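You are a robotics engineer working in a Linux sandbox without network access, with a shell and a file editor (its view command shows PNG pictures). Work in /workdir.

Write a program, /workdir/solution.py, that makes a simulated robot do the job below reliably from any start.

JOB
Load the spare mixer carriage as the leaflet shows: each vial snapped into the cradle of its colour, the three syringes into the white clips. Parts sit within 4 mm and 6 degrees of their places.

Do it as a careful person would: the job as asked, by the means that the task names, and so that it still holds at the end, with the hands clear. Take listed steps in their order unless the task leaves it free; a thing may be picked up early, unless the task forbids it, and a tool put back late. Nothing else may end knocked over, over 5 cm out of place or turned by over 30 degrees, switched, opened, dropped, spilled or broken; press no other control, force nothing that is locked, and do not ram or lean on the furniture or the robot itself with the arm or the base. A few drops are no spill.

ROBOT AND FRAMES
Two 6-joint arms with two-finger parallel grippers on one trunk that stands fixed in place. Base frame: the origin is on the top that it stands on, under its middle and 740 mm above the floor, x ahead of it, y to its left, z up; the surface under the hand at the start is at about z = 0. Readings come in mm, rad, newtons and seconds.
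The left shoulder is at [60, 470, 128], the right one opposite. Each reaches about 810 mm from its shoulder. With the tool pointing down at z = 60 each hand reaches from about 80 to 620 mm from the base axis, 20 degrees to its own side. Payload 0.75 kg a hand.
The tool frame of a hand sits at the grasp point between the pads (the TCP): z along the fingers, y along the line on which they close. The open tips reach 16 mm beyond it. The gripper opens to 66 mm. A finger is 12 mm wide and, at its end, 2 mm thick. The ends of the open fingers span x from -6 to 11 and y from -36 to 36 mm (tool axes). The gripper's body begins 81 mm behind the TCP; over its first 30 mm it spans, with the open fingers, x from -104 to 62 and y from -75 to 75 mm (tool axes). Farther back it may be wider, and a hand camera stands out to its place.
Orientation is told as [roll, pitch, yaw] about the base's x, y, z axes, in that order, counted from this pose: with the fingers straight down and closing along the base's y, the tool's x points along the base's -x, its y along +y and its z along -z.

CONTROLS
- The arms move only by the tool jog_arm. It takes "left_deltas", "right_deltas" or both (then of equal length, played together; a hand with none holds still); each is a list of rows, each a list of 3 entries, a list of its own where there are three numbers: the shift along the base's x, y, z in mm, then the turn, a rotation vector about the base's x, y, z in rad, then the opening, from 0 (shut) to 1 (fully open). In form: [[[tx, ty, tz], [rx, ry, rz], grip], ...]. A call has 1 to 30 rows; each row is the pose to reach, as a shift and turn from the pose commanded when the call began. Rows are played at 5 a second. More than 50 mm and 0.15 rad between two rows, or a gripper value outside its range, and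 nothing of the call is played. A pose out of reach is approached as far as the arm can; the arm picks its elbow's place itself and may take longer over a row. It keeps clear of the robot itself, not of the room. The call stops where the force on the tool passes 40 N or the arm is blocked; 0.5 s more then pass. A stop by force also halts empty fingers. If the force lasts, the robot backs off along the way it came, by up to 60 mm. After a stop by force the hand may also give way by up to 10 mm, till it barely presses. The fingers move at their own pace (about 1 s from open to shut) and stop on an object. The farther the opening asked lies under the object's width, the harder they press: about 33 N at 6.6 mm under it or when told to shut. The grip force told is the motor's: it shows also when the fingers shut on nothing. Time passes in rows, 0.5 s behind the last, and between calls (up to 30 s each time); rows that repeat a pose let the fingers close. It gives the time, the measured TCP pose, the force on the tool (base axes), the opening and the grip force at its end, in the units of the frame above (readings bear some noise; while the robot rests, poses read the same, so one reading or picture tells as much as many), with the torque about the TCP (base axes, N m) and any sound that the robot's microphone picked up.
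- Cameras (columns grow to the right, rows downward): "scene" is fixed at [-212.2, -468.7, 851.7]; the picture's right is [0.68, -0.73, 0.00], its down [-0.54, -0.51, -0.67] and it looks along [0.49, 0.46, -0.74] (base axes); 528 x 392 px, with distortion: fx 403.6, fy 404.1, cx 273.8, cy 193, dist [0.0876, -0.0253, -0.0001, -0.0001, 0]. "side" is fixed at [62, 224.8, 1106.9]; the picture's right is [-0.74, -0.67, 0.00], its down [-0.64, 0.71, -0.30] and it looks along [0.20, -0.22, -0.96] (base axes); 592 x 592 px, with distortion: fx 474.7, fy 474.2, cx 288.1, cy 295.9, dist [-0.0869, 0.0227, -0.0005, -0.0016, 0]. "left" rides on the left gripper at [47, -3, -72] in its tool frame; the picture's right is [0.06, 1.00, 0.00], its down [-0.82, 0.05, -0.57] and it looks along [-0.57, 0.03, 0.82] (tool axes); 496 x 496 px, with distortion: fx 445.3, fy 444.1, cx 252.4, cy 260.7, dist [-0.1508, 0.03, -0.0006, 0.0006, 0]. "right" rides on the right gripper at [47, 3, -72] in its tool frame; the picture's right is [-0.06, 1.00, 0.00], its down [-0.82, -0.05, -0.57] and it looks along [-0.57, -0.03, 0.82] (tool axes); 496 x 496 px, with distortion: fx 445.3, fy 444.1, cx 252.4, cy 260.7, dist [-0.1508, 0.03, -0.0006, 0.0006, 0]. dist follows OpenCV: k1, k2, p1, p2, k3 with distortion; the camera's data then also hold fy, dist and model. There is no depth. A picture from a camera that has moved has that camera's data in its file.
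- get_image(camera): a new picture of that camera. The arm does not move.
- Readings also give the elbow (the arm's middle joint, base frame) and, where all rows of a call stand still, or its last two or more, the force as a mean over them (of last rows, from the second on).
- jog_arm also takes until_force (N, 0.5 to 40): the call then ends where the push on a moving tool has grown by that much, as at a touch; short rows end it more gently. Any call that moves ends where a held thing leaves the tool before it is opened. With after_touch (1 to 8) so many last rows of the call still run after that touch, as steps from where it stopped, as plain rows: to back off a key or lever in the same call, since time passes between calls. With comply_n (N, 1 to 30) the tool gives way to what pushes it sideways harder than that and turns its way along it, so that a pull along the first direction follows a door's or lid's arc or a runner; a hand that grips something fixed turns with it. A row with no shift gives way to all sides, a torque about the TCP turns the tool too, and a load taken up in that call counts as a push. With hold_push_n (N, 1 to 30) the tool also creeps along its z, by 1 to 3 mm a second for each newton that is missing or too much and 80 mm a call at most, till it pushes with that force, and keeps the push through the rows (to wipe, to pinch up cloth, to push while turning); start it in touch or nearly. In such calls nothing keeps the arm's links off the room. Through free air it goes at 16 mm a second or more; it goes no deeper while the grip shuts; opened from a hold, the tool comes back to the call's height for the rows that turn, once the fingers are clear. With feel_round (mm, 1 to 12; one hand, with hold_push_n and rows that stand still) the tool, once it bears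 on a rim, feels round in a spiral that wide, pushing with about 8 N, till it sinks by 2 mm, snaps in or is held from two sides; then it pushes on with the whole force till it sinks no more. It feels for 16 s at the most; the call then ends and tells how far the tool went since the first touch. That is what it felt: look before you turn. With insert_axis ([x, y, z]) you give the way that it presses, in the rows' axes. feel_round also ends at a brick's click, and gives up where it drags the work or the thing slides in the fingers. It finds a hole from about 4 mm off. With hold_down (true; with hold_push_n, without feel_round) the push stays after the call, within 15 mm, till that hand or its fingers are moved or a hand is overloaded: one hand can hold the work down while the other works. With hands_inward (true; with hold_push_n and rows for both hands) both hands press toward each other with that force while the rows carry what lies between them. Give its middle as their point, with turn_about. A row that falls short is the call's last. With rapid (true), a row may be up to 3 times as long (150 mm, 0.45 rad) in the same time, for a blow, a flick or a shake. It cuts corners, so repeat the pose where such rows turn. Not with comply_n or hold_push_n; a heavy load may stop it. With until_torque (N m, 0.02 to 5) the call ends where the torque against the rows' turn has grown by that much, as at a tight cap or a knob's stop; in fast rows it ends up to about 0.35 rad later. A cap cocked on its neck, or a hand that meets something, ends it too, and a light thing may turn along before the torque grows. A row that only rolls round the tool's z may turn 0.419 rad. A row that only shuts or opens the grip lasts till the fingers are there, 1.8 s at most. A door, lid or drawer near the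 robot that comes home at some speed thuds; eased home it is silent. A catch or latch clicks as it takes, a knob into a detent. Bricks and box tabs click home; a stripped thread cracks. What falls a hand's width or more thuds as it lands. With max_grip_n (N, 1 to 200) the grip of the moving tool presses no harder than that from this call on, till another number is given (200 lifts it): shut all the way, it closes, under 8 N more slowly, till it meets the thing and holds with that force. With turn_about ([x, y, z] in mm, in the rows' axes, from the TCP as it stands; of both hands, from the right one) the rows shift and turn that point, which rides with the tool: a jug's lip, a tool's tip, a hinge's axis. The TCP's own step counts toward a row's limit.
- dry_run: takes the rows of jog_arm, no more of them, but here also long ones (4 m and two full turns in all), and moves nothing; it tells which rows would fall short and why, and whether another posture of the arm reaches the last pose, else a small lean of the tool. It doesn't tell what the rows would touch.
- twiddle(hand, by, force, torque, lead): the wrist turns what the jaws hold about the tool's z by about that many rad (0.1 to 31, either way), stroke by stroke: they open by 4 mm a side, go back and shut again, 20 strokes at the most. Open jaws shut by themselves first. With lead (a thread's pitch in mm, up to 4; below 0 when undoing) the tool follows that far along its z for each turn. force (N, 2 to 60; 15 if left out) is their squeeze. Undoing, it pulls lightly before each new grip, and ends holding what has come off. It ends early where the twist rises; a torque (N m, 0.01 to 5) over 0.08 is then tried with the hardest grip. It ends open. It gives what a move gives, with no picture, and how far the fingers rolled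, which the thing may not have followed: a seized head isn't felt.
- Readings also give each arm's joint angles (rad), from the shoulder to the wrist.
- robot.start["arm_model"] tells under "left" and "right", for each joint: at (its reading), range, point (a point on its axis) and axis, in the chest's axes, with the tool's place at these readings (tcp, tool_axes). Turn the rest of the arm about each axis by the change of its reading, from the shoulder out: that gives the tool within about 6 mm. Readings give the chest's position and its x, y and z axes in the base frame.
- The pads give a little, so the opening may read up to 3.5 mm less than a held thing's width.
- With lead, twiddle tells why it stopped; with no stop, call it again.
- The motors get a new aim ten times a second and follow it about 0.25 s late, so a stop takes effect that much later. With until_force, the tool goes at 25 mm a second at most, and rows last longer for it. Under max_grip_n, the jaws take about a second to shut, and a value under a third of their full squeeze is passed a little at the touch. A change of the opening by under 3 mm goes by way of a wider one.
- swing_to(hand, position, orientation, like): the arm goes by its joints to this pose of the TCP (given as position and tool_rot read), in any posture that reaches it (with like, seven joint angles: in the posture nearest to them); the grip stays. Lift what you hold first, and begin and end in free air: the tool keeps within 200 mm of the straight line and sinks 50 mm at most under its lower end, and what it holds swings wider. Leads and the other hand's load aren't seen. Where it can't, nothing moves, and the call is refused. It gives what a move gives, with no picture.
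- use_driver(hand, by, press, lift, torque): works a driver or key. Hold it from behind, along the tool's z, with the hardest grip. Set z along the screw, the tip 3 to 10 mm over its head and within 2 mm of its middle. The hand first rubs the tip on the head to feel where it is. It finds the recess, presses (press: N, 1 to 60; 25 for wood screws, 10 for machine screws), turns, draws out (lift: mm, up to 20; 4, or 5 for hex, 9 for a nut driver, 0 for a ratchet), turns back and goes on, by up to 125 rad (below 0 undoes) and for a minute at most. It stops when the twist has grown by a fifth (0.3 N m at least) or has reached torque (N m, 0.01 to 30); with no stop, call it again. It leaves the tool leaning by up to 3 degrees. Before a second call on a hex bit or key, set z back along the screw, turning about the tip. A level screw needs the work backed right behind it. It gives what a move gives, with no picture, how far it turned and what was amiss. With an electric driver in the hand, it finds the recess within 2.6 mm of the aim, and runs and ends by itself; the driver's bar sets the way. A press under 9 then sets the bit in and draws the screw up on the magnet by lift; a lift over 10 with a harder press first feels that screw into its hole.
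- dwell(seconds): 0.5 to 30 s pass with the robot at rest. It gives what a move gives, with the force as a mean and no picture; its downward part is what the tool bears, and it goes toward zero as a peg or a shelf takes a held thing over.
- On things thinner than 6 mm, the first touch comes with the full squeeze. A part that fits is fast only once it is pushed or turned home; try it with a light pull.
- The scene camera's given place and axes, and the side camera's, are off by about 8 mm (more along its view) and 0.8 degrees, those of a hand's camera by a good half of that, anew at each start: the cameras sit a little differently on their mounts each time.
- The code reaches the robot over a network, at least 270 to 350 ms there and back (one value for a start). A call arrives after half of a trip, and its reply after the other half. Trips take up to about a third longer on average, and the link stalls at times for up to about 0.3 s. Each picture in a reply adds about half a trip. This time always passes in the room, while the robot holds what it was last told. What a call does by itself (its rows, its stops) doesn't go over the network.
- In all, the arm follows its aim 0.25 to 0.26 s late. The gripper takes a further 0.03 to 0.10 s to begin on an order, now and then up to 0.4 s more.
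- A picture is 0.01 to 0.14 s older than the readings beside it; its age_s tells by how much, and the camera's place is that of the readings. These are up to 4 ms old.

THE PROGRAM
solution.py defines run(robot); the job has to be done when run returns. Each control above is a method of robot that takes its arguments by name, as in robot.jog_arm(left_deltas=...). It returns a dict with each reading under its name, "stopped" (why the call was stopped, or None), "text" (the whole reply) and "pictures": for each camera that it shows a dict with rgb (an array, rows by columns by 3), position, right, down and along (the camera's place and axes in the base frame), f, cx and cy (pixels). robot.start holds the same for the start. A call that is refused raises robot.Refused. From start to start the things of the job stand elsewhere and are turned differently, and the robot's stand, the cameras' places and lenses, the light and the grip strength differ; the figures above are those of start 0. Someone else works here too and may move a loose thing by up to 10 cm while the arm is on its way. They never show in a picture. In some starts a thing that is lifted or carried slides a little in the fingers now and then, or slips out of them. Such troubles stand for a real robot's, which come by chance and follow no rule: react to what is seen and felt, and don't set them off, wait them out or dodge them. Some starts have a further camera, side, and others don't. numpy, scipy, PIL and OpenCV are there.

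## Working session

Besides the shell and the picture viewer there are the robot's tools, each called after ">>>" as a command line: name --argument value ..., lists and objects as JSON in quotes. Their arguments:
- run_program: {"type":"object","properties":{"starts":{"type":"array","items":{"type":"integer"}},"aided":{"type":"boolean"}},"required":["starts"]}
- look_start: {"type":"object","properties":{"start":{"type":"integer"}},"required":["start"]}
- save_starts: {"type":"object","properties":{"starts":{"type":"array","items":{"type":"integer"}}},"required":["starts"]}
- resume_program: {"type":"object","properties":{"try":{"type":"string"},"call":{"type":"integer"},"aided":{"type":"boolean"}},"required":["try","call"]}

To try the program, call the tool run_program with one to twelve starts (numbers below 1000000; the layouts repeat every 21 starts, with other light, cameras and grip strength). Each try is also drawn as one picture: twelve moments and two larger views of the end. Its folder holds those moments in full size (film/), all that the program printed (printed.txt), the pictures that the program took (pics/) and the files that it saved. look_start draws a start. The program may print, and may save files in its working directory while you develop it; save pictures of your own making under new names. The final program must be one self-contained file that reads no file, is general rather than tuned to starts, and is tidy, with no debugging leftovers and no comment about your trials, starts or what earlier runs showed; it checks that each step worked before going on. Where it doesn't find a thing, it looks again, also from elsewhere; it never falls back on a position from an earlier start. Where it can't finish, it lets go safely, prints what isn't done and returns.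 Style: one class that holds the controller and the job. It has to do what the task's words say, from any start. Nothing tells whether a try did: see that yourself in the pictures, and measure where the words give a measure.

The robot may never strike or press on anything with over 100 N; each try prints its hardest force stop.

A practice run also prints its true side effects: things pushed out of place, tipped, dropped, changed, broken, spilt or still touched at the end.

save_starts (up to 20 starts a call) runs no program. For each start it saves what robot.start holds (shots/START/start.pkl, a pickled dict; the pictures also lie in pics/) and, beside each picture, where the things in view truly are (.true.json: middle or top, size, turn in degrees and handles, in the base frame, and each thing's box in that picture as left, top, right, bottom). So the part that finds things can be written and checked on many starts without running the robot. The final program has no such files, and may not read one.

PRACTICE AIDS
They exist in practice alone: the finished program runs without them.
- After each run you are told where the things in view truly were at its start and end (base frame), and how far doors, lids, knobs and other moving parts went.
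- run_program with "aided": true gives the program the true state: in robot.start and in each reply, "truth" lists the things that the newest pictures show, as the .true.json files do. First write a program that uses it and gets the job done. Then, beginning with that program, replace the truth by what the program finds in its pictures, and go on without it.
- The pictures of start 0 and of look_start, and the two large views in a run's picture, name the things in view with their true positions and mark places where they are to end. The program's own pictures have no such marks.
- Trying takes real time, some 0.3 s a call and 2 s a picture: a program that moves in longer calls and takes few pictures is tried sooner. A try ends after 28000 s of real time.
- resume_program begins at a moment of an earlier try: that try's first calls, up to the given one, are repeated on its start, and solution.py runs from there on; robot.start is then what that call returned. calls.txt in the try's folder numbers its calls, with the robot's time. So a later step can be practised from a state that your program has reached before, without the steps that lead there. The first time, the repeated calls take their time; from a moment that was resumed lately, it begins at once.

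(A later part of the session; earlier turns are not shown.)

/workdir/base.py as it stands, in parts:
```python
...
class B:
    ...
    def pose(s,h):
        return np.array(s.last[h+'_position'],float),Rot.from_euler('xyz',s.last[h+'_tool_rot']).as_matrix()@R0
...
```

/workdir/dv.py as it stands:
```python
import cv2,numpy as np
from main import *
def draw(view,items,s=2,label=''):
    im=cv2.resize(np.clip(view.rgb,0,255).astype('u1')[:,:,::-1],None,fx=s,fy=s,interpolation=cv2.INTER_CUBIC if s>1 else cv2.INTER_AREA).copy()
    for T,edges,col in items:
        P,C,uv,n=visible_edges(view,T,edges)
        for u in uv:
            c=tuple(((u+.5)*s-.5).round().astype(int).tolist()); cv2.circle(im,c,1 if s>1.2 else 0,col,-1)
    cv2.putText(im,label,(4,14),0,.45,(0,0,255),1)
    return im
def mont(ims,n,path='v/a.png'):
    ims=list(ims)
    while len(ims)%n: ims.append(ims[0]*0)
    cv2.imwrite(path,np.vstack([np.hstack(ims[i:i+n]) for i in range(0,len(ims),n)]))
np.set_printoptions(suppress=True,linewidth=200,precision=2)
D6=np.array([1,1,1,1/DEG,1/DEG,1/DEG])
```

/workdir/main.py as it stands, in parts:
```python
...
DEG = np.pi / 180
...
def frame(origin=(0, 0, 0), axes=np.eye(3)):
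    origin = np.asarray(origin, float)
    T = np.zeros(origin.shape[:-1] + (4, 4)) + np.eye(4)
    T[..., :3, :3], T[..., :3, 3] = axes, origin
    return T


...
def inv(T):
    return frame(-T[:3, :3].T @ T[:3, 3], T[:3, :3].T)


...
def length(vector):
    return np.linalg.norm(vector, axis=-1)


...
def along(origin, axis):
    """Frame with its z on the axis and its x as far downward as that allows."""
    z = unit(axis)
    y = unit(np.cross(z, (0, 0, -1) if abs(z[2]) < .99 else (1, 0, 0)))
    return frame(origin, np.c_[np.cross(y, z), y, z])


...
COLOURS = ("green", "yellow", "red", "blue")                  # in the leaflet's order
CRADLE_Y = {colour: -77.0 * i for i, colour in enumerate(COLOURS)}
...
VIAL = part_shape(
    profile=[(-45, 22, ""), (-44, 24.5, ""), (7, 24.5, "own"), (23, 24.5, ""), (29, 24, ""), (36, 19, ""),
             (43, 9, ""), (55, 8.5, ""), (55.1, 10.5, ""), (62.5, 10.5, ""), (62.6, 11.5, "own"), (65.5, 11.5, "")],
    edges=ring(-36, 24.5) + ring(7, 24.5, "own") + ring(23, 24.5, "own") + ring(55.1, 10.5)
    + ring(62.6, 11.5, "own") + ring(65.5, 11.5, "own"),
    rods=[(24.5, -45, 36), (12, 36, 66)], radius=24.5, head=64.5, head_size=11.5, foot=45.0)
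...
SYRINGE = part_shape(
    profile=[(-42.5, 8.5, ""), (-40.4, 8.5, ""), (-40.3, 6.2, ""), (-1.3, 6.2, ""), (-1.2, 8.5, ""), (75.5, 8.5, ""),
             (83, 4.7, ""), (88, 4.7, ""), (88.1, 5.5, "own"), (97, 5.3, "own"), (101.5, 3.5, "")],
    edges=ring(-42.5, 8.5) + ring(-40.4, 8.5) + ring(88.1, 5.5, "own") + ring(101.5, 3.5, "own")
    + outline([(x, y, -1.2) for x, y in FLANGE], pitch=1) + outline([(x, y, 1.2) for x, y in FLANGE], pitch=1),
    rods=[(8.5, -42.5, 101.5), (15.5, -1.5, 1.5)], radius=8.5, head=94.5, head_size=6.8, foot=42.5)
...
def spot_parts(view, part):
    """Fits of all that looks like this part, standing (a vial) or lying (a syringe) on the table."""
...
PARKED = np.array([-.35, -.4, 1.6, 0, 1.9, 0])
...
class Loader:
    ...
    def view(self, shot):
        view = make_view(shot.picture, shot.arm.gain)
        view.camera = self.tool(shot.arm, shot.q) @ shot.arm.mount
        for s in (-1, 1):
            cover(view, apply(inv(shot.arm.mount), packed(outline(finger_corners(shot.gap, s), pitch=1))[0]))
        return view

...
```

>>> run_program --starts '[0,1,6,19]'

```text
start 0: the program ran to its end; ended at 77 s after 45 calls; force stops 0; side effects: none; picture: runs/007_start0/film.png
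truly, at the start (base frame, mm): green-capped vial middle [318.0, 468.0, 55.0], turned 74.0 degrees; yellow-capped vial middle [371.0, 70.0, 55.0], turned -135.0 degrees; red-capped vial middle [346.0, 373.0, 55.0], turned 31.0 degrees; blue-capped vial middle [419.0, 227.0, 55.0], turned -56.0 degrees; diluent syringe middle [274.0, -279.0, 9.0], turned -88.0 degrees; diluent syringe middle [263.0, -334.0, 9.0], turned -90.0 degrees; diluent syringe middle [272.0, -406.0, 9.0], turned -80.0 degrees; blue cradle right clip middle [316.0, -75.0, 82.0], turned to -0.0 degrees (shut 0.0, open 14.0); blue cradle left clip middle [316.0, -21.0, 82.0], turned to -0.0 degrees (shut 0.0, open 14.0); red cradle right clip middle [316.0, 2.0, 82.0], turned to -0.0 degrees (shut 0.0, open 14.0); carriage first clip left jaw middle [253.0, -104.0, 68.0], turned to -0.0 degrees (shut 0.0, open 14.0); carriage first clip right jaw middle [253.0, -124.0, 68.0], turned to -0.0 degrees (shut 0.0, open 14.0); carriage second clip left jaw middle [253.0, -154.0, 68.0], turned to -0.0 degrees (shut 0.0, open 14.0); carriage second clip right jaw middle [253.0, -174.0, 68.0], turned to -0.0 degrees (shut 0.0, open 14.0); red cradle left clip middle [316.0, 56.0, 82.0], turned to -0.0 degrees (shut 0.0, open 14.0); green cradle left clip middle [316.0, 210.0, 82.0], turned to -0.0 degrees (shut 0.0, open 14.0)
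truly, at the end (base frame, mm): green-capped vial middle [318.0, 468.0, 55.0], turned 74.0 degrees; yellow-capped vial middle [371.0, 70.0, 55.0], turned -135.0 degrees; red-capped vial middle [346.0, 373.0, 55.0], turned 31.0 degrees; blue-capped vial middle [419.0, 227.0, 55.0], turned -56.0 degrees; diluent syringe middle [274.0, -279.0, 9.0], turned -88.0 degrees; diluent syringe middle [263.0, -334.0, 9.0], turned -90.0 degrees; diluent syringe middle [272.0, -406.0, 9.0], turned -80.0 degrees; carriage third clip right jaw middle [253.0, -224.0, 68.0], turned to -0.0 degrees (shut 0.0, open 14.0); carriage third clip left jaw middle [253.0, -204.0, 68.0], turned to -0.0 degrees (shut 0.0, open 14.0); carriage second clip right jaw middle [253.0, -174.0, 68.0], turned to -0.0 degrees (shut 0.0, open 14.0); carriage second clip left jaw middle [253.0, -154.0, 68.0], turned to -0.0 degrees (shut 0.0, open 14.0); green cradle left clip middle [316.0, 210.0, 82.0], turned to -0.0 degrees (shut 0.0, open 14.0); carriage first clip right jaw middle [253.0, -124.0, 68.0], turned to -0.0 degrees (shut 0.0, open 14.0); blue cradle right clip middle [316.0, -75.0, 82.0], turned to -0.0 degrees (shut 0.0, open 14.0); carriage first clip left jaw middle [253.0, -104.0, 68.0], turned to -0.0 degrees (shut 0.0, open 14.0)
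truly, parts that move: blue cradle right clip turns from 0 (shut) to 14 (open) degrees: -0 at the start, -0 to -0 on the way, -0 at the end; blue cradle left clip turns from 0 (shut) to 14 (open) degrees: -0 at the start, -0 to -0 on the way, -0 at the end; red cradle right clip turns from 0 (shut) to 14 (open) degrees: -0 at the start, -0 to -0 on the way, -0 at the end; carriage first clip left jaw turns from 0 (shut) to 14 (open) degrees: -0 at the start, -0 to -0 on the way, -0 at the end; carriage first clip right jaw turns from 0 (shut) to 14 (open) degrees: -0 at the start, -0 to -0 on the way, -0 at the end; carriage second clip left jaw turns from 0 (shut) to 14 (open) degrees: -0 at the start, -0 to -0 on the way, -0 at the end; carriage second clip right jaw turns from 0 (shut) to 14 (open) degrees: -0 at the start, -0 to -0 on the way, -0 at the end; red cradle left clip turns from 0 (shut) to 14 (open) degrees: -0 at the start, -0 to -0 on the way, -0 at the end
.2
  shot 10 right [ 271. -547.  338.] gap 30.4
  shot 11 right [ 271. -547.  338.] gap 65.9
    29 left to [272. 547. 337.] err [ 1.96 -0.98  1.11] [ 0.29  0.15 -0.33  0.13 -0.12 -0.12] F [2.8, -0.8, 1.9] gap 66.2 t 50.3
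    30 right to [ 217. -510.  313.] err [ 0.22 -1.91 -0.28] [-0.29 -0.07  0.07 -0.31 -0.31 -0.09] F [-1.0, -0.3, -0.5] gap 65.9 t 52.6
  shot 12 right [ 218. -512.  313.] gap 65.9
    32 right to [ 213. -414.  313.] err [ 0.42  0.5  -0.48] [-0.04  0.23 -0.03  0.14  0.06 -0.2 ] F [-0.1, -0.6, 0.5] gap 65.9 t 56.0
  shot 13 right [ 213. -414.  312.] gap 65.9
    34 right to [ 161. -343.  313.] err [-0.37  1.37  0.42] [ 0.23 -0.01 -0.12  0.15 -0.19  0.19] F [-0.5, -0.2, 0.1] gap 65.9 t 59.4
  shot 14 right [ 161. -341.  313.] gap 65.9
    36 right to [  88. -310.  313.] err [-0.71  0.33 -1.08] [ 0.42  0.13  0.16 -0.14 -0.03 -0.11] F [0.0, -0.8, -1.5] gap 65.9 t 62.5
  shot 15 right [  87. -310.  312.] gap 65.9
    38 right to [ 156. -126.  313.] err [ 1.35 -0.27 -0.28] [-0.22 -0.06  0.13 -0.01 -0.15 -0.1 ] F [-1.1, -2.1, -1.8] gap 65.9 t 66.2
  shot 16 right [ 157. -126.  313.] gap 65.9
    40 right to [ 282. -190.  313.] err [0.07 1.2  3.22] [ 0.09  0.01 -0.69  0.04  0.09  0.45] F [0.8, 2.5, 1.0] gap 65.9 t 69.4
  shot 17 right [ 282. -189.  316.] gap 65.9
    42 right to [ 373. -299.  313.] err [-1.06 -1.25 -2.18] [-0.09 -0.08  0.58 -0.02  0.05 -0.15] F [-3.4, -0.8, -3.0] gap 65.9 t 72.6
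  shot 18 right [ 372. -300.  311.] gap 65.9
    44 right to [ 415. -434.  313.] err [-0.4   1.24  1.62] [ 0.2  -0.05 -0.27  0.01  0.18  0.15] F [-3.7, -0.3, -4.2] gap 65.9 t 75.8
  shot 19 right [ 415. -433.  315.] gap 65.9
  cal [312.52 183.58   0.     0.     0.    -0.  ] 
      left n=4+2 [ 0.48 -0.08  0.39 -2.16  0.61  5.11] [-0.09 -2.17  0.63] [-1.58 -0.18  0.9   0.03  0.55 -0.14] 
      right n=3+2 [-0.19 -0.18 -0.12  1.96  0.42  1.86] [0.09 2.17 0.22] [ 0.84  2.17 -9.13  0.08 -0.28  0.04]
  cal [313.09 185.81   0.     0.     0.     0.18] 
      left n=5+2 [ 0.37  0.09  0.13 -2.14  0.84  5.22] [-0.08 -0.85  0.61] [-1.64 -0.24  0.91 -0.    0.58 -0.13] 
      right n=5+2 [-0.21  0.22 -0.47  1.71  0.32  1.59] [0.08 0.85 0.62] [ 0.55  2.31 -9.16  0.14 -0.13  0.07]
left lag [[ 0.   -0.01  0.01  0.    0.   -0.  ]
 [ 0.06  0.1   0.22  0.04  0.06  0.05]
 [ 0.15  0.09  0.06 -0.06 -0.02  0.15]]
right lag [[ 0.   -0.02  0.01  0.    0.    0.  ]
 [ 0.02  0.12  0.3   0.15  0.12  0.27]
 [-0.   -0.24  0.14 -0.1   0.    0.06]]
real s 53.1805055141449 cpu 7.244953677

start 1: the program ran to its end; ended at 78 s after 45 calls; force stops 0; side effects: none; picture: runs/007_start1/film.png
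truly, at the start (base frame, mm): green-capped vial middle [219.0, 178.0, 55.0], turned -176.0 degrees; yellow-capped vial middle [244.0, -58.0, 55.0], turned 8.0 degrees; red-capped vial middle [378.0, 211.0, 55.0], turned -95.0 degrees; blue-capped vial middle [435.0, -34.0, 55.0], turned 37.0 degrees; diluent syringe middle [266.0, -365.0, 9.0], turned -89.0 degrees; diluent syringe middle [292.0, -467.0, 9.0], turned -84.0 degrees; diluent syringe middle [245.0, -560.0, 9.0], turned -83.0 degrees; yellow cradle left clip middle [366.0, 33.0, 82.0], turned to -0.0 degrees (shut 0.0, open 14.0); yellow cradle right clip middle [366.0, -21.0, 82.0], turned to -0.0 degrees (shut 0.0, open 14.0); green cradle right clip middle [366.0, 56.0, 82.0], turned to -0.0 degrees (shut 0.0, open 14.0); red cradle left clip middle [366.0, -44.0, 82.0], turned to -0.0 degrees (shut 0.0, open 14.0); red cradle right clip middle [366.0, -98.0, 82.0], turned to -0.0 degrees (shut 0.0, open 14.0); blue cradle left clip middle [366.0, -121.0, 82.0], turned to -0.0 degrees (shut 0.0, open 14.0); carriage third clip left jaw middle [303.0, -304.0, 68.0], turned to -0.0 degrees (shut 0.0, open 14.0); carriage third clip right jaw middle [303.0, -324.0, 68.0], turned to -0.0 degrees (shut 0.0, open 14.0); carriage second clip right jaw middle [303.0, -274.0, 68.0], turned to -0.0 degrees (shut 0.0, open 14.0)
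truly, at the end (base frame, mm): green-capped vial middle [219.0, 178.0, 55.0], turned -176.0 degrees; yellow-capped vial middle [244.0, -58.0, 55.0], turned 8.0 degrees; red-capped vial middle [378.0, 211.0, 55.0], turned -95.0 degrees; blue-capped vial middle [435.0, -34.0, 55.0], turned 37.0 degrees; diluent syringe middle [266.0, -365.0, 9.0], turned -89.0 degrees; diluent syringe middle [292.0, -467.0, 9.0], turned -84.0 degrees; diluent syringe middle [245.0, -560.0, 9.0], turned -83.0 degrees; carriage third clip right jaw middle [303.0, -324.0, 68.0], turned to -0.0 degrees (shut 0.0, open 14.0); carriage first clip right jaw middle [303.0, -224.0, 68.0], turned to -0.0 degrees (shut 0.0, open 14.0); blue cradle right clip middle [366.0, -175.0, 82.0], turned to -0.0 degrees (shut 0.0, open 14.0); carriage first clip left jaw middle [303.0, -204.0, 68.0], turned to -0.0 degrees (shut 0.0, open 14.0); blue cradle left clip middle [366.0, -121.0, 82.0], turned to -0.0 degrees (shut 0.0, open 14.0); red cradle right clip middle [366.0, -98.0, 82.0], turned to -0.0 degrees (shut 0.0, open 14.0); leaflet middle [637.0, -151.0, 133.0], turned -87.0 degrees
truly, parts that move: yellow cradle left clip turns from 0 (shut) to 14 (open) degrees: -0 at the start, -0 to -0 on the way, -0 at the end; yellow cradle right clip turns from 0 (shut) to 14 (open) degrees: -0 at the start, -0 to -0 on the way, -0 at the end; green cradle right clip turns from 0 (shut) to 14 (open) degrees: -0 at the start, -0 to -0 on the way, -0 at the end; red cradle left clip turns from 0 (shut) to 14 (open) degrees: -0 at the start, -0 to -0 on the way, -0 at the end; red cradle right clip turns from 0 (shut) to 14 (open) degrees: -0 at the start, -0 to -0 on the way, -0 at the end; blue cradle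 left clip turns from 0 (shut) to 14 (open) degrees: -0 at the start, -0 to -0 on the way, -0 at the end; carriage third clip left jaw turns from 0 (shut) to 14 (open) degrees: -0 at the start, -0 to -0 on the way, -0 at the end; carriage third clip right jaw turns from 0 (shut) to 14 (open) degrees: -0 at the start, -0 to -0 on the way, -0 at the end
66.0
  shot 10 right [ 272. -548.  337.] gap 29.9
  shot 11 right [ 271. -548.  337.] gap 65.8
    29 left to [272. 547. 337.] err [-1.44  1.12 -0.59] [-0.4   0.03  0.09  0.01  0.26 -0.29] F [0.4, -0.1, 1.7] gap 66.0 t 51.0
    30 right to [ 217. -510.  313.] err [-0.88 -0.91 -0.08] [-0.47 -0.13  0.1   0.07  0.   -0.26] F [-1.0, -0.4, -0.4] gap 65.8 t 53.3
  shot 12 right [ 216. -511.  313.] gap 65.8
    32 right to [ 213. -414.  313.] err [-0.18  0.9  -0.68] [0.31 0.21 0.04 0.01 0.13 0.65] F [0.7, 1.0, 0.1] gap 65.8 t 56.8
  shot 13 right [ 212. -413.  312.] gap 65.8
    34 right to [ 161. -343.  313.] err [ 1.03 -0.03  0.32] [-0.27 -0.02 -0.08 -0.02 -0.15 -0.11] F [0.2, -0.2, 0.1] gap 65.8 t 60.2
  shot 14 right [ 162. -343.  313.] gap 65.8
    36 right to [  88. -310.  313.] err [-0.21  0.83  0.32] [ 0.06  0.21 -0.2   0.06  0.08  0.31] F [0.0, 0.8, 1.1] gap 65.8 t 63.4
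  shot 15 right [  87. -309.  313.] gap 65.8
    38 right to [ 156. -126.  313.] err [-0.35  1.23  3.02] [ 0.23  0.1  -0.76 -0.24  0.18  0.02] F [-0.3, -1.1, -1.9] gap 65.8 t 67.1
  shot 16 right [ 155. -125.  316.] gap 65.8
    40 right to [ 282. -190.  313.] err [ 0.57 -0.4   1.32] [-0.11 -0.08 -0.17  0.01  0.    0.06] F [1.6, 1.9, 1.6] gap 65.8 t 70.3
  shot 17 right [ 283. -191.  315.] gap 65.8
    42 right to [ 373. -299.  313.] err [-2.66 -0.45 -1.08] [ 0.08 -0.31  0.65  0.12  0.09 -0.04] F [-2.5, -0.8, -2.2] gap 65.8 t 73.6
  shot 18 right [ 371. -299.  312.] gap 65.8
    44 right to [ 415. -434.  313.] err [ 0.3  -0.36  0.62] [-0.06  0.08 -0.23 -0.01  0.13 -0.12] F [0.8, -0.3, 0.1] gap 65.8 t 76.9
  shot 19 right [ 416. -435.  314.] gap 65.8
  cal [368.25  79.34   0.     0.     0.    -0.53] 
      left n=4+2 [-0.76 -0.14 -0.43  2.68 -0.37 -2.34] [-0.02  0.5   0.01] [ 6.19 -1.64  5.25 -0.44  0.08 -0.06] 
      right n=3+2 [-0.94 -0.24 -0.42  1.49  0.53 -0.22] [ 0.02 -0.5   0.63] [ 0.84  0.15 -7.06  0.05  0.15  0.53]
  cal [368.78  80.46   0.     0.     0.    -0.47] 
      left n=4+2 [-0.94 -0.17 -0.45  2.7  -0.31 -2.44] [ 0.    1.   -0.01] [ 6.23 -1.65  5.26 -0.44  0.06 -0.06] 
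      right n=7+2 [-0.91 -0.24 -0.12  1.3   0.08 -0.45] [-0.   -1.    0.42] [ 0.85  0.14 -7.05  0.05  0.14  0.53]
left lag [[ 0.   -0.03 -0.01 -0.    0.   -0.  ]
 [ 0.21  0.21 -0.03  0.16  0.04  0.26]
 [-0.12  0.13  0.02 -0.    0.01 -0.05]]
right lag [[ 0.    0.02 -0.01 -0.    0.    0.  ]
 [-0.12  0.18  0.3   0.03  0.04  0.22]
 [-0.2   0.   -0.1   0.04  0.02 -0.13]]
real s 53.665712118148804 cpu 7.958589785

start 6: the program ran to its end; ended at 71 s after 45 calls; force stops 0; side effects: none; picture: runs/007_start6/film.png
truly, at the start (base frame, mm): green-capped vial middle [218.0, 425.0, 55.0], turned 81.0 degrees; yellow-capped vial middle [559.0, 328.0, 55.0], turned 94.0 degrees; red-capped vial middle [502.0, 459.0, 55.0], turned 172.0 degrees; blue-capped vial middle [252.0, 221.0, 55.0], turned -154.0 degrees; diluent syringe middle [315.0, -240.0, 9.0], turned -74.0 degrees; diluent syringe middle [504.0, -294.0, 9.0], turned -67.0 degrees; diluent syringe middle [271.0, -374.0, 9.0], turned -57.0 degrees; yellow cradle left clip middle [416.0, 183.0, 82.0], turned to -0.0 degrees (shut 0.0, open 14.0); green cradle right clip middle [416.0, 206.0, 82.0], turned to -0.0 degrees (shut 0.0, open 14.0); yellow cradle right clip middle [416.0, 129.0, 82.0], turned to -0.0 degrees (shut 0.0, open 14.0); red cradle left clip middle [416.0, 106.0, 82.0], turned to -0.0 degrees (shut 0.0, open 14.0); green cradle left clip middle [416.0, 260.0, 82.0], turned to -0.0 degrees (shut 0.0, open 14.0); red cradle right clip middle [416.0, 52.0, 82.0], turned to -0.0 degrees (shut 0.0, open 14.0); blue cradle left clip middle [416.0, 29.0, 82.0], turned to -0.0 degrees (shut 0.0, open 14.0); blue cradle right clip middle [416.0, -25.0, 82.0], turned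 to -0.0 degrees (shut 0.0, open 14.0); carriage first clip right jaw middle [353.0, -74.0, 68.0], turned to -0.0 degrees (shut 0.0, open 14.0)
truly, at the end (base frame, mm): green-capped vial middle [218.0, 425.0, 55.0], turned 81.0 degrees; yellow-capped vial middle [559.0, 328.0, 55.0], turned 94.0 degrees; red-capped vial middle [502.0, 459.0, 55.0], turned 172.0 degrees; blue-capped vial middle [252.0, 221.0, 55.0], turned -154.0 degrees; diluent syringe middle [315.0, -240.0, 9.0], turned -74.0 degrees; diluent syringe middle [504.0, -294.0, 9.0], turned -67.0 degrees; diluent syringe middle [271.0, -374.0, 9.0], turned -57.0 degrees; carriage third clip right jaw middle [353.0, -174.0, 68.0], turned to -0.0 degrees (shut 0.0, open 14.0); carriage third clip left jaw middle [353.0, -154.0, 68.0], turned to -0.0 degrees (shut 0.0, open 14.0); carriage second clip right jaw middle [353.0, -124.0, 68.0], turned to -0.0 degrees (shut 0.0, open 14.0); green cradle left clip middle [416.0, 260.0, 82.0], turned to -0.0 degrees (shut 0.0, open 14.0); carriage first clip right jaw middle [353.0, -74.0, 68.0], turned to -0.0 degrees (shut 0.0, open 14.0)
truly, parts that move: yellow cradle left clip turns from 0 (shut) to 14 (open) degrees: -0 at the start, -0 to -0 on the way, -0 at the end; green cradle right clip turns from 0 (shut) to 14 (open) degrees: -0 at the start, -0 to -0 on the way, -0 at the end; yellow cradle right clip turns from 0 (shut) to 14 (open) degrees: -0 at the start, -0 to -0 on the way, -0 at the end; red cradle left clip turns from 0 (shut) to 14 (open) degrees: -0 at the start, -0 to -0 on the way, -0 at the end; green cradle left clip turns from 0 (shut) to 14 (open) degrees: -0 at the start, -0 to -0 on the way, -0 at the end; red cradle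 right clip turns from 0 (shut) to 14 (open) degrees: -0 at the start, -0 to -0 on the way, -0 at the end; blue cradle left clip turns from 0 (shut) to 14 (open) degrees: -0 at the start, -0 to -0 on the way, -0 at the end; blue cradle right clip turns from 0 (shut) to 14 (open) degrees: -0 at the start, -0 to -0 on the way, -0 at the end
4.] gap 66.1
  shot 10 right [ 274. -546.  336.] gap 29.9
  shot 11 right [ 274. -546.  336.] gap 65.8
    29 left to [272. 547. 337.] err [-0.74  0.12  0.11] [ 0.01 -0.23  0.16 -0.12 -0.13  0.03] F [-0.4, 0.3, 1.3] gap 66.1 t 45.9
    30 right to [ 217. -510.  313.] err [-1.88  1.49  0.42] [ 0.21 -0.38  0.18  0.13  0.18  0.04] F [0.8, 0.6, 0.3] gap 65.8 t 48.1
  shot 12 right [ 216. -509.  313.] gap 65.8
    32 right to [ 213. -414.  313.] err [ 0.22 -0.5   0.12] [-0.03 -0.   -0.03 -0.15  0.   -0.15] F [2.2, 0.2, 0.0] gap 65.8 t 51.4
  shot 13 right [ 213. -415.  313.] gap 65.8
    34 right to [ 161. -343.  313.] err [ 0.13 -1.03  0.62] [-0.32  0.06 -0.13  0.05  0.34 -0.35] F [0.0, -0.5, -0.7] gap 65.8 t 54.6
  shot 14 right [ 161. -344.  314.] gap 65.8
    36 right to [  88. -310.  313.] err [ 0.09 -0.37  0.42] [-0.02 -0.05 -0.05 -0.03  0.08 -0.15] F [-0.1, 0.9, -0.2] gap 65.8 t 57.6
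  shot 15 right [  88. -310.  313.] gap 65.8
    38 right to [ 156. -126.  313.] err [ 2.15 -1.47 -0.58] [-0.4  -0.2   0.38  0.01 -0.15  0.12] F [-0.2, -1.2, -1.7] gap 65.8 t 61.1
  shot 16 right [ 158. -127.  313.] gap 65.8
    40 right to [ 282. -190.  313.] err [2.07 0.   0.82] [-0.24  0.45 -0.75 -0.04  0.45 -0.37] F [0.7, 1.5, 1.1] gap 65.8 t 64.1
  shot 17 right [ 284. -190.  314.] gap 65.8
    42 right to [ 373. -299.  313.] err [-0.56 -1.25 -0.88] [-0.13 -0.19  0.43 -0.01 -0.1  -0.07] F [-1.4, 0.1, -4.1] gap 65.8 t 67.2
  shot 18 right [ 373. -300.  312.] gap 65.8
    44 right to [ 415. -434.  313.] err [0.7  1.94 0.82] [ 0.23  0.07 -0.27  0.13 -0.05  0.11] F [0.8, 0.2, 0.5] gap 65.8 t 70.5
  shot 19 right [ 416. -432.  314.] gap 65.8
  cal [418.85 234.54   0.     0.     0.    -0.14] 
      left n=5+2 [ 0.48 -0.04 -0.   -1.7  -0.96  0.57] [-0.09 -0.19  0.07] [-0.79  0.92 -9.36  0.02  0.31 -0.06] 
      right n=2+2 [-0.16  0.41 -0.84  1.26  0.17  2.44] [0.09 0.19 0.6 ] [ 0.27 -2.77  0.12  0.32  0.14 -0.18]
  cal [418.69 233.48   0.     0.     0.    -0.18] 
      left n=6+2 [ 0.6   0.07 -0.14 -1.68 -0.95  0.65] [-0.12 -0.26  0.21] [-0.83  0.95 -9.36  0.03  0.33 -0.06] 
      right n=5+2 [-0.27  0.3  -0.72  1.33  0.27  2.35] [0.12 0.26 0.7 ] [ 0.3  -2.72  0.12  0.35  0.12 -0.18]
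left lag [[ 0.    0.01 -0.01  0.    0.    0.  ]
 [-0.07  0.25  0.15  0.16  0.05  0.22]
 [-0.02 -0.05  0.05 -0.02 -0.11 -0.02]]
right lag [[ 0.    0.01  0.01  0.   -0.    0.  ]
 [ 0.05  0.14  0.22  0.07  0.08  0.12]
 [ 0.   -0.03  0.08 -0.06 -0.01 -0.08]]
real s 49.700891733169556 cpu 7.045298052

start 19: the program ran to its end; ended at 78 s after 45 calls; force stops 0; side effects: none; picture: runs/007_start19/film.png
truly, at the start (base frame, mm): green-capped vial middle [175.0, 224.0, 55.0], turned 98.0 degrees; yellow-capped vial middle [106.0, 1.0, 55.0], turned 148.0 degrees; red-capped vial middle [371.0, 348.0, 55.0], turned -17.0 degrees; blue-capped vial middle [217.0, 489.0, 55.0], turned -142.0 degrees; diluent syringe middle [215.0, -274.0, 9.0], turned -85.0 degrees; diluent syringe middle [383.0, -363.0, 9.0], turned -87.0 degrees; diluent syringe middle [256.0, -466.0, 9.0], turned -73.0 degrees; yellow cradle right clip middle [316.0, 79.0, 82.0], turned to -0.0 degrees (shut 0.0, open 14.0); red cradle left clip middle [316.0, 56.0, 82.0], turned to -0.0 degrees (shut 0.0, open 14.0); yellow cradle left clip middle [316.0, 133.0, 82.0], turned to -0.0 degrees (shut 0.0, open 14.0); red cradle right clip middle [316.0, 2.0, 82.0], turned to -0.0 degrees (shut 0.0, open 14.0); green cradle right clip middle [316.0, 156.0, 82.0], turned to -0.0 degrees (shut 0.0, open 14.0); blue cradle left clip middle [316.0, -21.0, 82.0], turned to -0.0 degrees (shut 0.0, open 14.0); green cradle left clip middle [316.0, 210.0, 82.0], turned to -0.0 degrees (shut 0.0, open 14.0); blue cradle right clip middle [316.0, -75.0, 82.0], turned to -0.0 degrees (shut 0.0, open 14.0); leaflet middle [581.0, -93.0, 133.0], turned -85.0 degrees
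truly, at the end (base frame, mm): green-capped vial middle [175.0, 224.0, 55.0], turned 98.0 degrees; yellow-capped vial middle [106.0, 1.0, 55.0], turned 148.0 degrees; red-capped vial middle [371.0, 348.0, 55.0], turned -17.0 degrees; blue-capped vial middle [217.0, 489.0, 55.0], turned -142.0 degrees; diluent syringe middle [215.0, -274.0, 9.0], turned -85.0 degrees; diluent syringe middle [383.0, -363.0, 9.0], turned -87.0 degrees; diluent syringe middle [256.0, -466.0, 9.0], turned -73.0 degrees; green cradle left clip middle [316.0, 210.0, 82.0], turned to -0.0 degrees (shut 0.0, open 14.0); blue cradle right clip middle [316.0, -75.0, 82.0], turned to -0.0 degrees (shut 0.0, open 14.0); leaflet middle [581.0, -93.0, 133.0], turned -85.0 degrees
truly, parts that move: yellow cradle right clip turns from 0 (shut) to 14 (open) degrees: -0 at the start, -0 to -0 on the way, -0 at the end; red cradle left clip turns from 0 (shut) to 14 (open) degrees: -0 at the start, -0 to -0 on the way, -0 at the end; yellow cradle left clip turns from 0 (shut) to 14 (open) degrees: -0 at the start, -0 to -0 on the way, -0 at the end; red cradle right clip turns from 0 (shut) to 14 (open) degrees: -0 at the start, -0 to -0 on the way, -0 at the end; green cradle right clip turns from 0 (shut) to 14 (open) degrees: -0 at the start, -0 to -0 on the way, -0 at the end; blue cradle left clip turns from 0 (shut) to 14 (open) degrees: -0 at the start, -0 to -0 on the way, -0 at the end; green cradle left clip turns from 0 (shut) to 14 (open) degrees: -0 at the start, -0 to -0 on the way, -0 at the end; blue cradle right clip turns from 0 (shut) to 14 (open) degrees: -0 at the start, -0 to -0 on the way, -0 at the end
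 65.8
  shot 10 right [ 272. -547.  337.] gap 30.0
  shot 11 right [ 272. -548.  338.] gap 66.0
    29 left to [272. 547. 337.] err [-0.74  0.12  0.31] [-0.1  -0.18  0.08  0.01 -0.04 -0.16] F [0.1, -0.6, 0.3] gap 65.8 t 50.6
    30 right to [ 217. -510.  313.] err [0.32 0.39 0.12] [ 0.29 -0.1   0.02 -0.12 -0.17  0.  ] F [0.6, -0.1, -0.1] gap 66.0 t 53.0
  shot 12 right [ 218. -510.  313.] gap 66.0
    32 right to [ 213. -414.  313.] err [ 0.52  0.7  -0.18] [ 0.12  0.21 -0.09  0.05  0.03  0.25] F [-0.1, 0.3, 0.2] gap 66.0 t 56.5
  shot 13 right [ 213. -414.  313.] gap 66.0
    34 right to [ 161. -343.  313.] err [-0.07 -0.13  2.22] [-0.25 -0.15 -0.39  0.22  0.12 -0.09] F [0.8, 0.5, 1.6] gap 66.0 t 60.1
  shot 14 right [ 161. -343.  315.] gap 66.0
    36 right to [  88. -310.  313.] err [ 0.69  1.43 -1.18] [-0.05  0.56 -0.08 -0.09  0.12  0.13] F [-0.1, 1.3, 0.0] gap 66.0 t 63.3
  shot 15 right [  88. -309.  312.] gap 66.0
    38 right to [ 156. -126.  313.] err [ 0.25 -0.27  2.82] [-0.05 -0.28 -0.23  0.01 -0.08  0.06] F [-0.7, -0.3, -0.2] gap 66.0 t 67.1
  shot 16 right [ 156. -126.  316.] gap 66.0
    40 right to [ 282. -190.  313.] err [-2.23  0.1  -1.38] [ 0.25 -0.14  0.48  0.08 -0.02  0.17] F [-0.7, -1.3, -1.8] gap 66.0 t 70.4
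  shot 17 right [ 280. -190.  312.] gap 66.0
    42 right to [ 373. -299.  313.] err [ 1.24  0.45 -0.58] [-0.09  0.18 -0.13  0.11 -0.13 -0.1 ] F [1.1, 0.0, 1.0] gap 66.0 t 73.7
  shot 18 right [ 375. -298.  313.] gap 66.0
    44 right to [ 415. -434.  313.] err [-1.4   0.84  0.42] [ 0.2  -0.1   0.07 -0.08  0.24  0.39] F [-2.6, -0.1, -2.8] gap 66.0 t 77.0
  shot 19 right [ 414. -434.  314.] gap 66.0
  cal [308.63 183.93   0.     0.     0.     0.04] 
      left n=4+2 [ 0.27 -0.16  0.12 -1.38  1.73  2.62] [-0.12 -0.87  0.44] [-0.2   0.95  1.73 -0.17  0.15  0.01] 
      right n=3+2 [-0.64 -0.03 -0.81  3.03  2.74  2.11] [0.12 0.87 1.37] [ 2.14 -1.01 -0.66  0.32 -0.27 -0.2 ]
  cal [309.7  185.64   0.     0.     0.     0.19] 
      left n=5+2 [ 0.1  -0.24  0.22 -1.45  1.72  2.59] [-0.11 -0.33  0.31] [-0.18  0.92  1.73 -0.19  0.13  0.01] 
      right n=5+2 [-0.75  0.49 -0.86  2.79  2.34  1.76] [0.11 0.33 0.76] [ 2.12 -1.2  -0.63  0.21 -0.26 -0.2 ]
left lag [[ 0.   -0.03  0.   -0.    0.   -0.  ]
 [ 0.07  0.22  0.14  0.14  0.13  0.22]
 [-0.13  0.12  0.11  0.1  -0.14 -0.23]]
right lag [[ 0.   -0.04  0.    0.    0.   -0.  ]
 [ 0.    0.28  0.3   0.02 -0.01  0.2 ]
 [ 0.22  0.04  0.09 -0.14  0.05  0.12]]
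real s 51.679147720336914 cpu 7.100022349
```

```bash
cd /workdir; cat >> dv.py <<'E'
import pickle,glob,json
from functools import partial
def load(run):
    d=pickle.load(open(glob.glob(f'runs/{run}/log.pkl')[0],'rb'))
    l=Loader(Bag(start={})); l.carriage=d['carriage']
    for a,k in zip(l.arms,d['arms']):
        a.__dict__.update(k); a.q=PARKED; a.gap=66
    A={a.name:a for a in l.arms}
    return l,[Bag(**{**s,'arm':A[s['arm']],'id':i}) for i,s in enumerate(d['shots'])],d
def truth(k):
    d={}
    for f in glob.glob(f'shots/{k%21}/pics/*.true.json'):
        for t in json.load(open(f))['things']: d[(t['name'],tuple(t.get('centre',[])))]=t
    out=[]; car=None
    for (n,c),t in sorted(d.items()):
        if 'vial' in n: out.append((n.split('-')[0],frame((c[0],c[1],45))))
        elif 'syringe' in n:
            a=(t['yaw']+90)*DEG; ax=-np.array([np.cos(a),np.sin(a),0]); out.append(('purple',along(np.r_[c[:2],8.5]-29.5*ax,ax)))
        elif 'cradle' in n: car=frame((c[0],c[1]-CRADLE_Y[n.split()[0]]-(27 if 'left' in n else -27),0))
    return car,out
E
cat > sm.py <<'E'
import sys
from dv import *
l,S,d=load(sys.argv[1]); n=int(sys.argv[2]); sc=float(sys.argv[3]); ids=[]
for a in sys.argv[4:]:
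    if '-' in a: x,y=a.split('-'); ids+=range(int(x),min(len(S),int(y or 9999)+1))
    else: ids.append(int(a))
mont([draw(l.view(S[i]),[],sc,str(i)) for i in ids or range(len(S))],n)
E
python3 sm.py 007_start6 5 .75; cat > z4.py <<'E'
from dv import *
import time
for k in (0,1,6,19):
    l,S,d=load(f'007_start{k}'); car,TR=truth(k); G=l.carriage@inv(car); print('==',k,[a.gain for a in l.arms])
    t=time.time()
    for s in S:
        if s.id%10<2: continue
        v=l.view(s); out=[]
        for col in COLOURS+('purple',):
            for f in spot_parts(v,Bag(colour=col,shape=SYRINGE if col=='purple' else VIAL)):
                e=min((f.pose[:3,3]-(G@P)[:3,3] for c,P in TR if c==col),key=length)
                out.append('%s%s %.2f %.2f %d'%(col[0],e[:2].round().astype(int) if length(e)<25 else ' XX',f.share,f.painted,f.support))
        print(s.id,' | '.join(out))
    print(time.time()-t)
E
python3 z4.py
```

```text
== 0 [array([0.83, 0.87, 0.89]), array([0.87, 0.93, 0.97])]
2 g[-1  0] 0.49 0.67 134
3 g[-1  0] 0.49 0.61 150 | r XX 0.08 0.12 25 | r[-1  0] 0.55 0.65 170 | b XX 0.10 0.12 30 | b[-1  1] 0.64 0.82 194
4 g XX 0.08 0.10 23 | g XX 0.08 0.09 26 | g XX 0.10 0.08 34 | y XX 0.11 0.12 36 | y XX 0.16 0.19 54 | r XX 0.09 0.12 29 | r XX 0.11 0.13 17 | r XX 0.11 0.10 39 | b XX 0.10 0.12 34 | b[-1  0] 0.61 0.75 204
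5 g XX 0.10 0.05 32 | g XX 0.12 0.14 25 | y XX 0.11 0.09 35 | y XX 0.17 0.19 55 | y[ 3 -2] 0.41 0.46 140 | r XX 0.10 0.09 33 | r XX 0.13 0.09 45 | b XX 0.07 0.09 25
6 g XX 0.11 0.11 22 | g XX 0.16 0.05 47 | y XX 0.11 0.10 25 | r XX 0.08 0.09 25 | r XX 0.14 0.09 45 | b XX 0.08 0.10 26 | b XX 0.15 0.09 49 | p[ 6 23] 0.28 0.56 117 | p[ 0 -7] 0.42 0.87 168 | p[-1 -2] 0.44 0.82 151
7 g XX 0.17 0.15 19 | g XX 0.10 0.07 21 | y XX 0.11 0.09 23 | y XX 0.13 0.13 40 | y[0 0] 0.50 0.60 158 | r XX 0.17 0.13 36 | r XX 0.11 0.08 35 | b XX 0.09 0.12 29 | b[-1  1] 0.51 0.56 140 | b XX 0.15 0.11 27
8 g XX 0.10 0.07 30 | r[0 0] 0.47 0.47 43 | b[-1  0] 0.47 0.58 143
9 
12 p[0 2] 0.48 0.71 189 | p[0 1] 0.52 0.85 161
13 p[ 0 -1] 0.49 0.79 200 | p[0 1] 0.50 0.79 206 | p[0 1] 0.55 0.74 214
14 y XX 0.17 0.21 34 | y XX 0.18 0.21 59 | r XX 0.10 0.06 35 | b XX 0.07 0.07 23 | b XX 0.13 0.09 43 | p[ 0 -1] 0.50 0.71 162 | p[0 0] 0.50 0.76 189 | p[0 1] 0.50 0.72 205
15 y XX 0.16 0.12 48 | r XX 0.11 0.11 35 | b XX 0.11 0.06 36 | b XX 0.15 0.08 50 | p[ 2 -2] 0.52 0.69 78 | p[2 0] 0.50 0.66 164 | p[2 0] 0.60 0.66 117
16 g XX 0.11 0.12 35 | y XX 0.11 0.07 34 | y XX 0.17 0.16 53 | y XX 0.15 0.14 49 | y[ 1 -1] 0.49 0.54 165 | r XX 0.11 0.12 34 | r XX 0.14 0.11 46 | r XX 0.15 0.14 45 | b XX 0.07 0.08 20 | b XX 0.19 0.13 65 | b[-1  0] 0.59 0.75 184
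17 y XX 0.13 0.09 43 | y XX 0.14 0.11 48 | y[0 0] 0.50 0.57 167 | r XX 0.11 0.09 34 | b XX 0.09 0.05 28 | b XX 0.15 0.14 50 | b[0 2] 0.58 0.75 198
18 r XX 0.15 0.10 50
19 
7.131012439727783
== 1 [array([0.88, 0.88, 0.86]), array([1.01, 1.  , 0.94])]
2 
3 r XX 0.09 0.11 31 | r[-2  0] 0.55 0.65 185
4 g XX 0.09 0.11 28 | g[ 0 -1] 0.55 0.63 176 | g XX 0.09 0.10 30 | g XX 0.12 0.09 39 | y XX 0.12 0.08 39 | y XX 0.09 0.11 30 | y[1 0] 0.48 0.58 164 | r XX 0.10 0.11 33 | r[ 1 -1] 0.55 0.65 185 | r XX 0.10 0.12 34 | b XX 0.18 0.12 50
5 g XX 0.10 0.11 18 | y XX 0.10 0.10 33 | y XX 0.08 0.11 27 | r XX 0.10 0.11 34
6 g[0 1] 0.47 0.48 76 | g XX 0.11 0.08 32 | y XX 0.09 0.09 24 | y XX 0.08 0.10 24 | y[1 2] 0.56 0.60 185 | r XX 0.10 0.09 32 | b XX 0.15 0.04 50 | b XX 0.13 0.08 43 | p XX 0.21 0.50 79 | p[ 2 -1] 0.44 0.70 75
7 g[ 0 -1] 0.52 0.48 72 | g XX 0.07 0.10 22 | g XX 0.09 0.07 28 | y XX 0.11 0.10 34 | y XX 0.17 0.21 45 | y XX 0.11 0.08 36 | r[ 0 -1] 0.52 0.60 158 | r XX 0.10 0.05 32 | r XX 0.12 0.07 40 | b XX 0.11 0.09 36 | b XX 0.13 0.12 43 | b[ 2 -2] 0.53 0.64 180
8 r[-2  2] 0.55 0.59 165
9 
12 p[1 2] 0.52 0.72 179 | p[ 1 -1] 0.51 0.76 205 | p[1 1] 0.47 0.74 191
13 p[ 0 -2] 0.46 0.77 182 | p[0 0] 0.47 0.70 194 | p[0 1] 0.48 0.70 196
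14 g XX 0.16 0.07 56 | y XX 0.09 0.10 29 | y[0 0] 0.41 0.49 138 | r XX 0.11 0.13 36 | r XX 0.15 0.16 49 | b XX 0.08 0.07 26 | b XX 0.19 0.14 64 | b XX 0.15 0.18 50 | p[ 1 -1] 0.51 0.67 169 | p[1 0] 0.49 0.67 154
15 g XX 0.09 0.09 28 | y XX 0.08 0.10 26 | y[ 0 -1] 0.46 0.56 155 | y XX 0.16 0.12 48 | r XX 0.09 0.12 30 | b XX 0.11 0.14 20 | p[ 1 -1] 0.49 0.60 101
16 g XX 0.10 0.10 31 | g XX 0.09 0.13 30 | g XX 0.14 0.10 47 | g[ 0 -1] 0.57 0.77 194 | y[ 0 -1] 0.50 0.56 154 | y XX 0.15 0.17 46 | r XX 0.10 0.12 30 | r XX 0.19 0.13 64 | r[0 0] 0.57 0.76 196 | b XX 0.07 0.08 20
17 g XX 0.11 0.05 36 | y XX 0.13 0.09 41 | r XX 0.12 0.10 37 | r XX 0.13 0.09 40 | r XX 0.13 0.14 44 | r[0 1] 0.57 0.76 193 | b XX 0.09 0.09 17 | b XX 0.14 0.10 42 | b XX 0.11 0.12 34 | b[1 0] 0.56 0.65 185
18 r XX 0.12 0.06 40 | b XX 0.07 0.00 21
19 
6.548877239227295
== 6 [array([0.81, 0.9 , 0.94]), array([0.85, 0.98, 1.03])]
2 g[0 0] 0.40 0.41 80 | r XX 0.09 0.11 29 | r[1 0] 0.52 0.62 176
3 g[0 0] 0.46 0.51 87 | g XX 0.13 0.12 43 | y XX 0.07 0.10 24 | y[1 0] 0.46 0.59 146 | r XX 0.09 0.10 31 | r[1 0] 0.55 0.63 186
4 g[ 0 -1] 0.39 0.43 117 | g XX 0.07 0.04 23 | g XX 0.10 0.13 34 | y XX 0.11 0.07 35 | y XX 0.15 0.17 50 | r XX 0.07 0.05 23 | r XX 0.15 0.16 49 | b XX 0.09 0.12 28 | b[0 0] 0.50 0.58 159 | b XX 0.06 0.06 20
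5 r XX 0.07 0.09 21 | b XX 0.06 0.06 19
6 y XX 0.08 0.11 23 | r XX 0.07 0.07 18 | b XX 0.05 0.04 13 | p[0 1] 0.28 0.61 98 | p[ 4 -7] 0.30 0.70 120 | p[ 2 -8] 0.30 0.44 114
7 g XX 0.10 0.09 19 | g XX 0.13 0.03 39 | y XX 0.11 0.11 23 | y XX 0.14 0.15 44 | r XX 0.08 0.10 26 | r XX 0.12 0.11 38 | b[0 0] 0.62 0.62 52 | b XX 0.09 0.09 27 | b XX 0.13 0.11 44 | p[ 3 -6] 0.31 0.62 110
8 g XX 0.08 0.09 13 | g XX 0.10 0.09 29 | y XX 0.07 0.05 22 | y XX 0.07 0.11 23 | y[-1  0] 0.48 0.59 155 | r XX 0.08 0.11 23
9 y XX 0.07 0.12 20 | y[0 0] 0.53 0.63 114 | r[0 0] 0.50 0.57 154
12 p[0 1] 0.48 0.68 197
13 p[3 0] 0.48 0.78 196 | p[6 1] 0.44 0.56 180
14 r XX 0.11 0.12 33 | b XX 0.11 0.07 37 | p[1 0] 0.50 0.73 202 | p[2 1] 0.42 0.55 176
15 b XX 0.07 0.05 23 | p[ 2 -1] 0.45 0.63 99
16 g XX 0.12 0.07 39 | y XX 0.10 0.07 33 | y XX 0.13 0.12 45 | r XX 0.08 0.06 26 | r XX 0.16 0.19 33 | b XX 0.08 0.08 21 | b XX 0.09 0.12 30 | b[-1  0] 0.55 0.72 186
17 y XX 0.14 0.19 26 | r XX 0.12 0.08 39 | r XX 0.14 0.10 46 | b XX 0.07 0.06 21 | b XX 0.14 0.11 45 | p[ 4 -9] 0.62 0.75 41
18 p[1 0] 0.44 0.55 183
19 p[1 1] 0.43 0.62 92
6.499961853027344
== 19 [array([1.01, 1.06, 1.08]), array([1.06, 1.11, 1.18])]
2 b[ 0 -2] 0.47 0.51 83
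3 r XX 0.09 0.12 26 | r[ 0 -1] 0.52 0.63 166 | b[0 0] 0.38 0.38 77
4 g[ 0 -1] 0.48 0.54 147 | g XX 0.13 0.17 41 | g XX 0.11 0.11 35 | y XX 0.10 0.10 32 | y XX 0.13 0.08 44 | r XX 0.09 0.11 26 | r XX 0.10 0.09 34 | b[-1 -1] 0.59 0.71 127 | b XX 0.12 0.15 21
5 g[0 0] 0.45 0.52 139 | g XX 0.11 0.11 34 | y XX 0.10 0.10 33 | y XX 0.18 0.19 60 | y XX 0.09 0.08 28 | y[1 0] 0.56 0.64 191 | r XX 0.08 0.06 28 | r XX 0.13 0.08 43 | b XX 0.07 0.06 23
6 g XX 0.10 0.11 18 | g XX 0.14 0.04 41 | y XX 0.11 0.11 24 | y XX 0.08 0.10 23 | y[ 1 -1] 0.56 0.68 126 | r XX 0.09 0.11 27 | r XX 0.12 0.11 39 | b XX 0.09 0.07 27 | b XX 0.14 0.13 48 | p[ 1 -9] 0.22 0.73 78 | p[ 1 -3] 0.31 0.64 111
7 g XX 0.20 0.17 26 | g XX 0.09 0.06 18 | y XX 0.10 0.07 29 | y XX 0.11 0.06 34 | r XX 0.11 0.03 34 | b XX 0.12 0.05 40
8 g XX 0.08 0.06 23 | r[0 0] 0.53 0.57 101
9 r[ 0 -1] 0.48 0.55 66
12 p[-1 -1] 0.56 0.84 223
13 p[ 0 -2] 0.59 0.82 235 | p[0 1] 0.61 0.91 200 | p[1 0] 0.55 0.73 228
14 y XX 0.20 0.23 41 | r XX 0.14 0.15 48 | b XX 0.09 0.09 29 | b XX 0.14 0.07 48 | p[ 0 -2] 0.60 0.88 246 | p[0 1] 0.61 0.89 248
15 y XX 0.08 0.13 27 | y[ 1 -3] 0.63 0.76 207 | r XX 0.11 0.11 38 | b XX 0.14 0.12 46 | b XX 0.17 0.09 58 | p[ 1 -1] 0.61 0.84 96
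16 g XX 0.13 0.09 44 | g XX 0.10 0.12 32 | g[-1  0] 0.65 0.79 220 | y XX 0.09 0.11 28 | y[0 0] 0.48 0.50 149 | y XX 0.12 0.08 38 | y XX 0.16 0.15 54 | r XX 0.12 0.12 38 | r XX 0.17 0.13 55 | b XX 0.08 0.09 25
17 y XX 0.14 0.10 46 | r XX 0.13 0.07 42 | r XX 0.17 0.22 37 | b XX 0.10 0.06 30
18 y XX 0.20 0.15 68 | r XX 0.17 0.13 59
19 
5.4994237422943115
```

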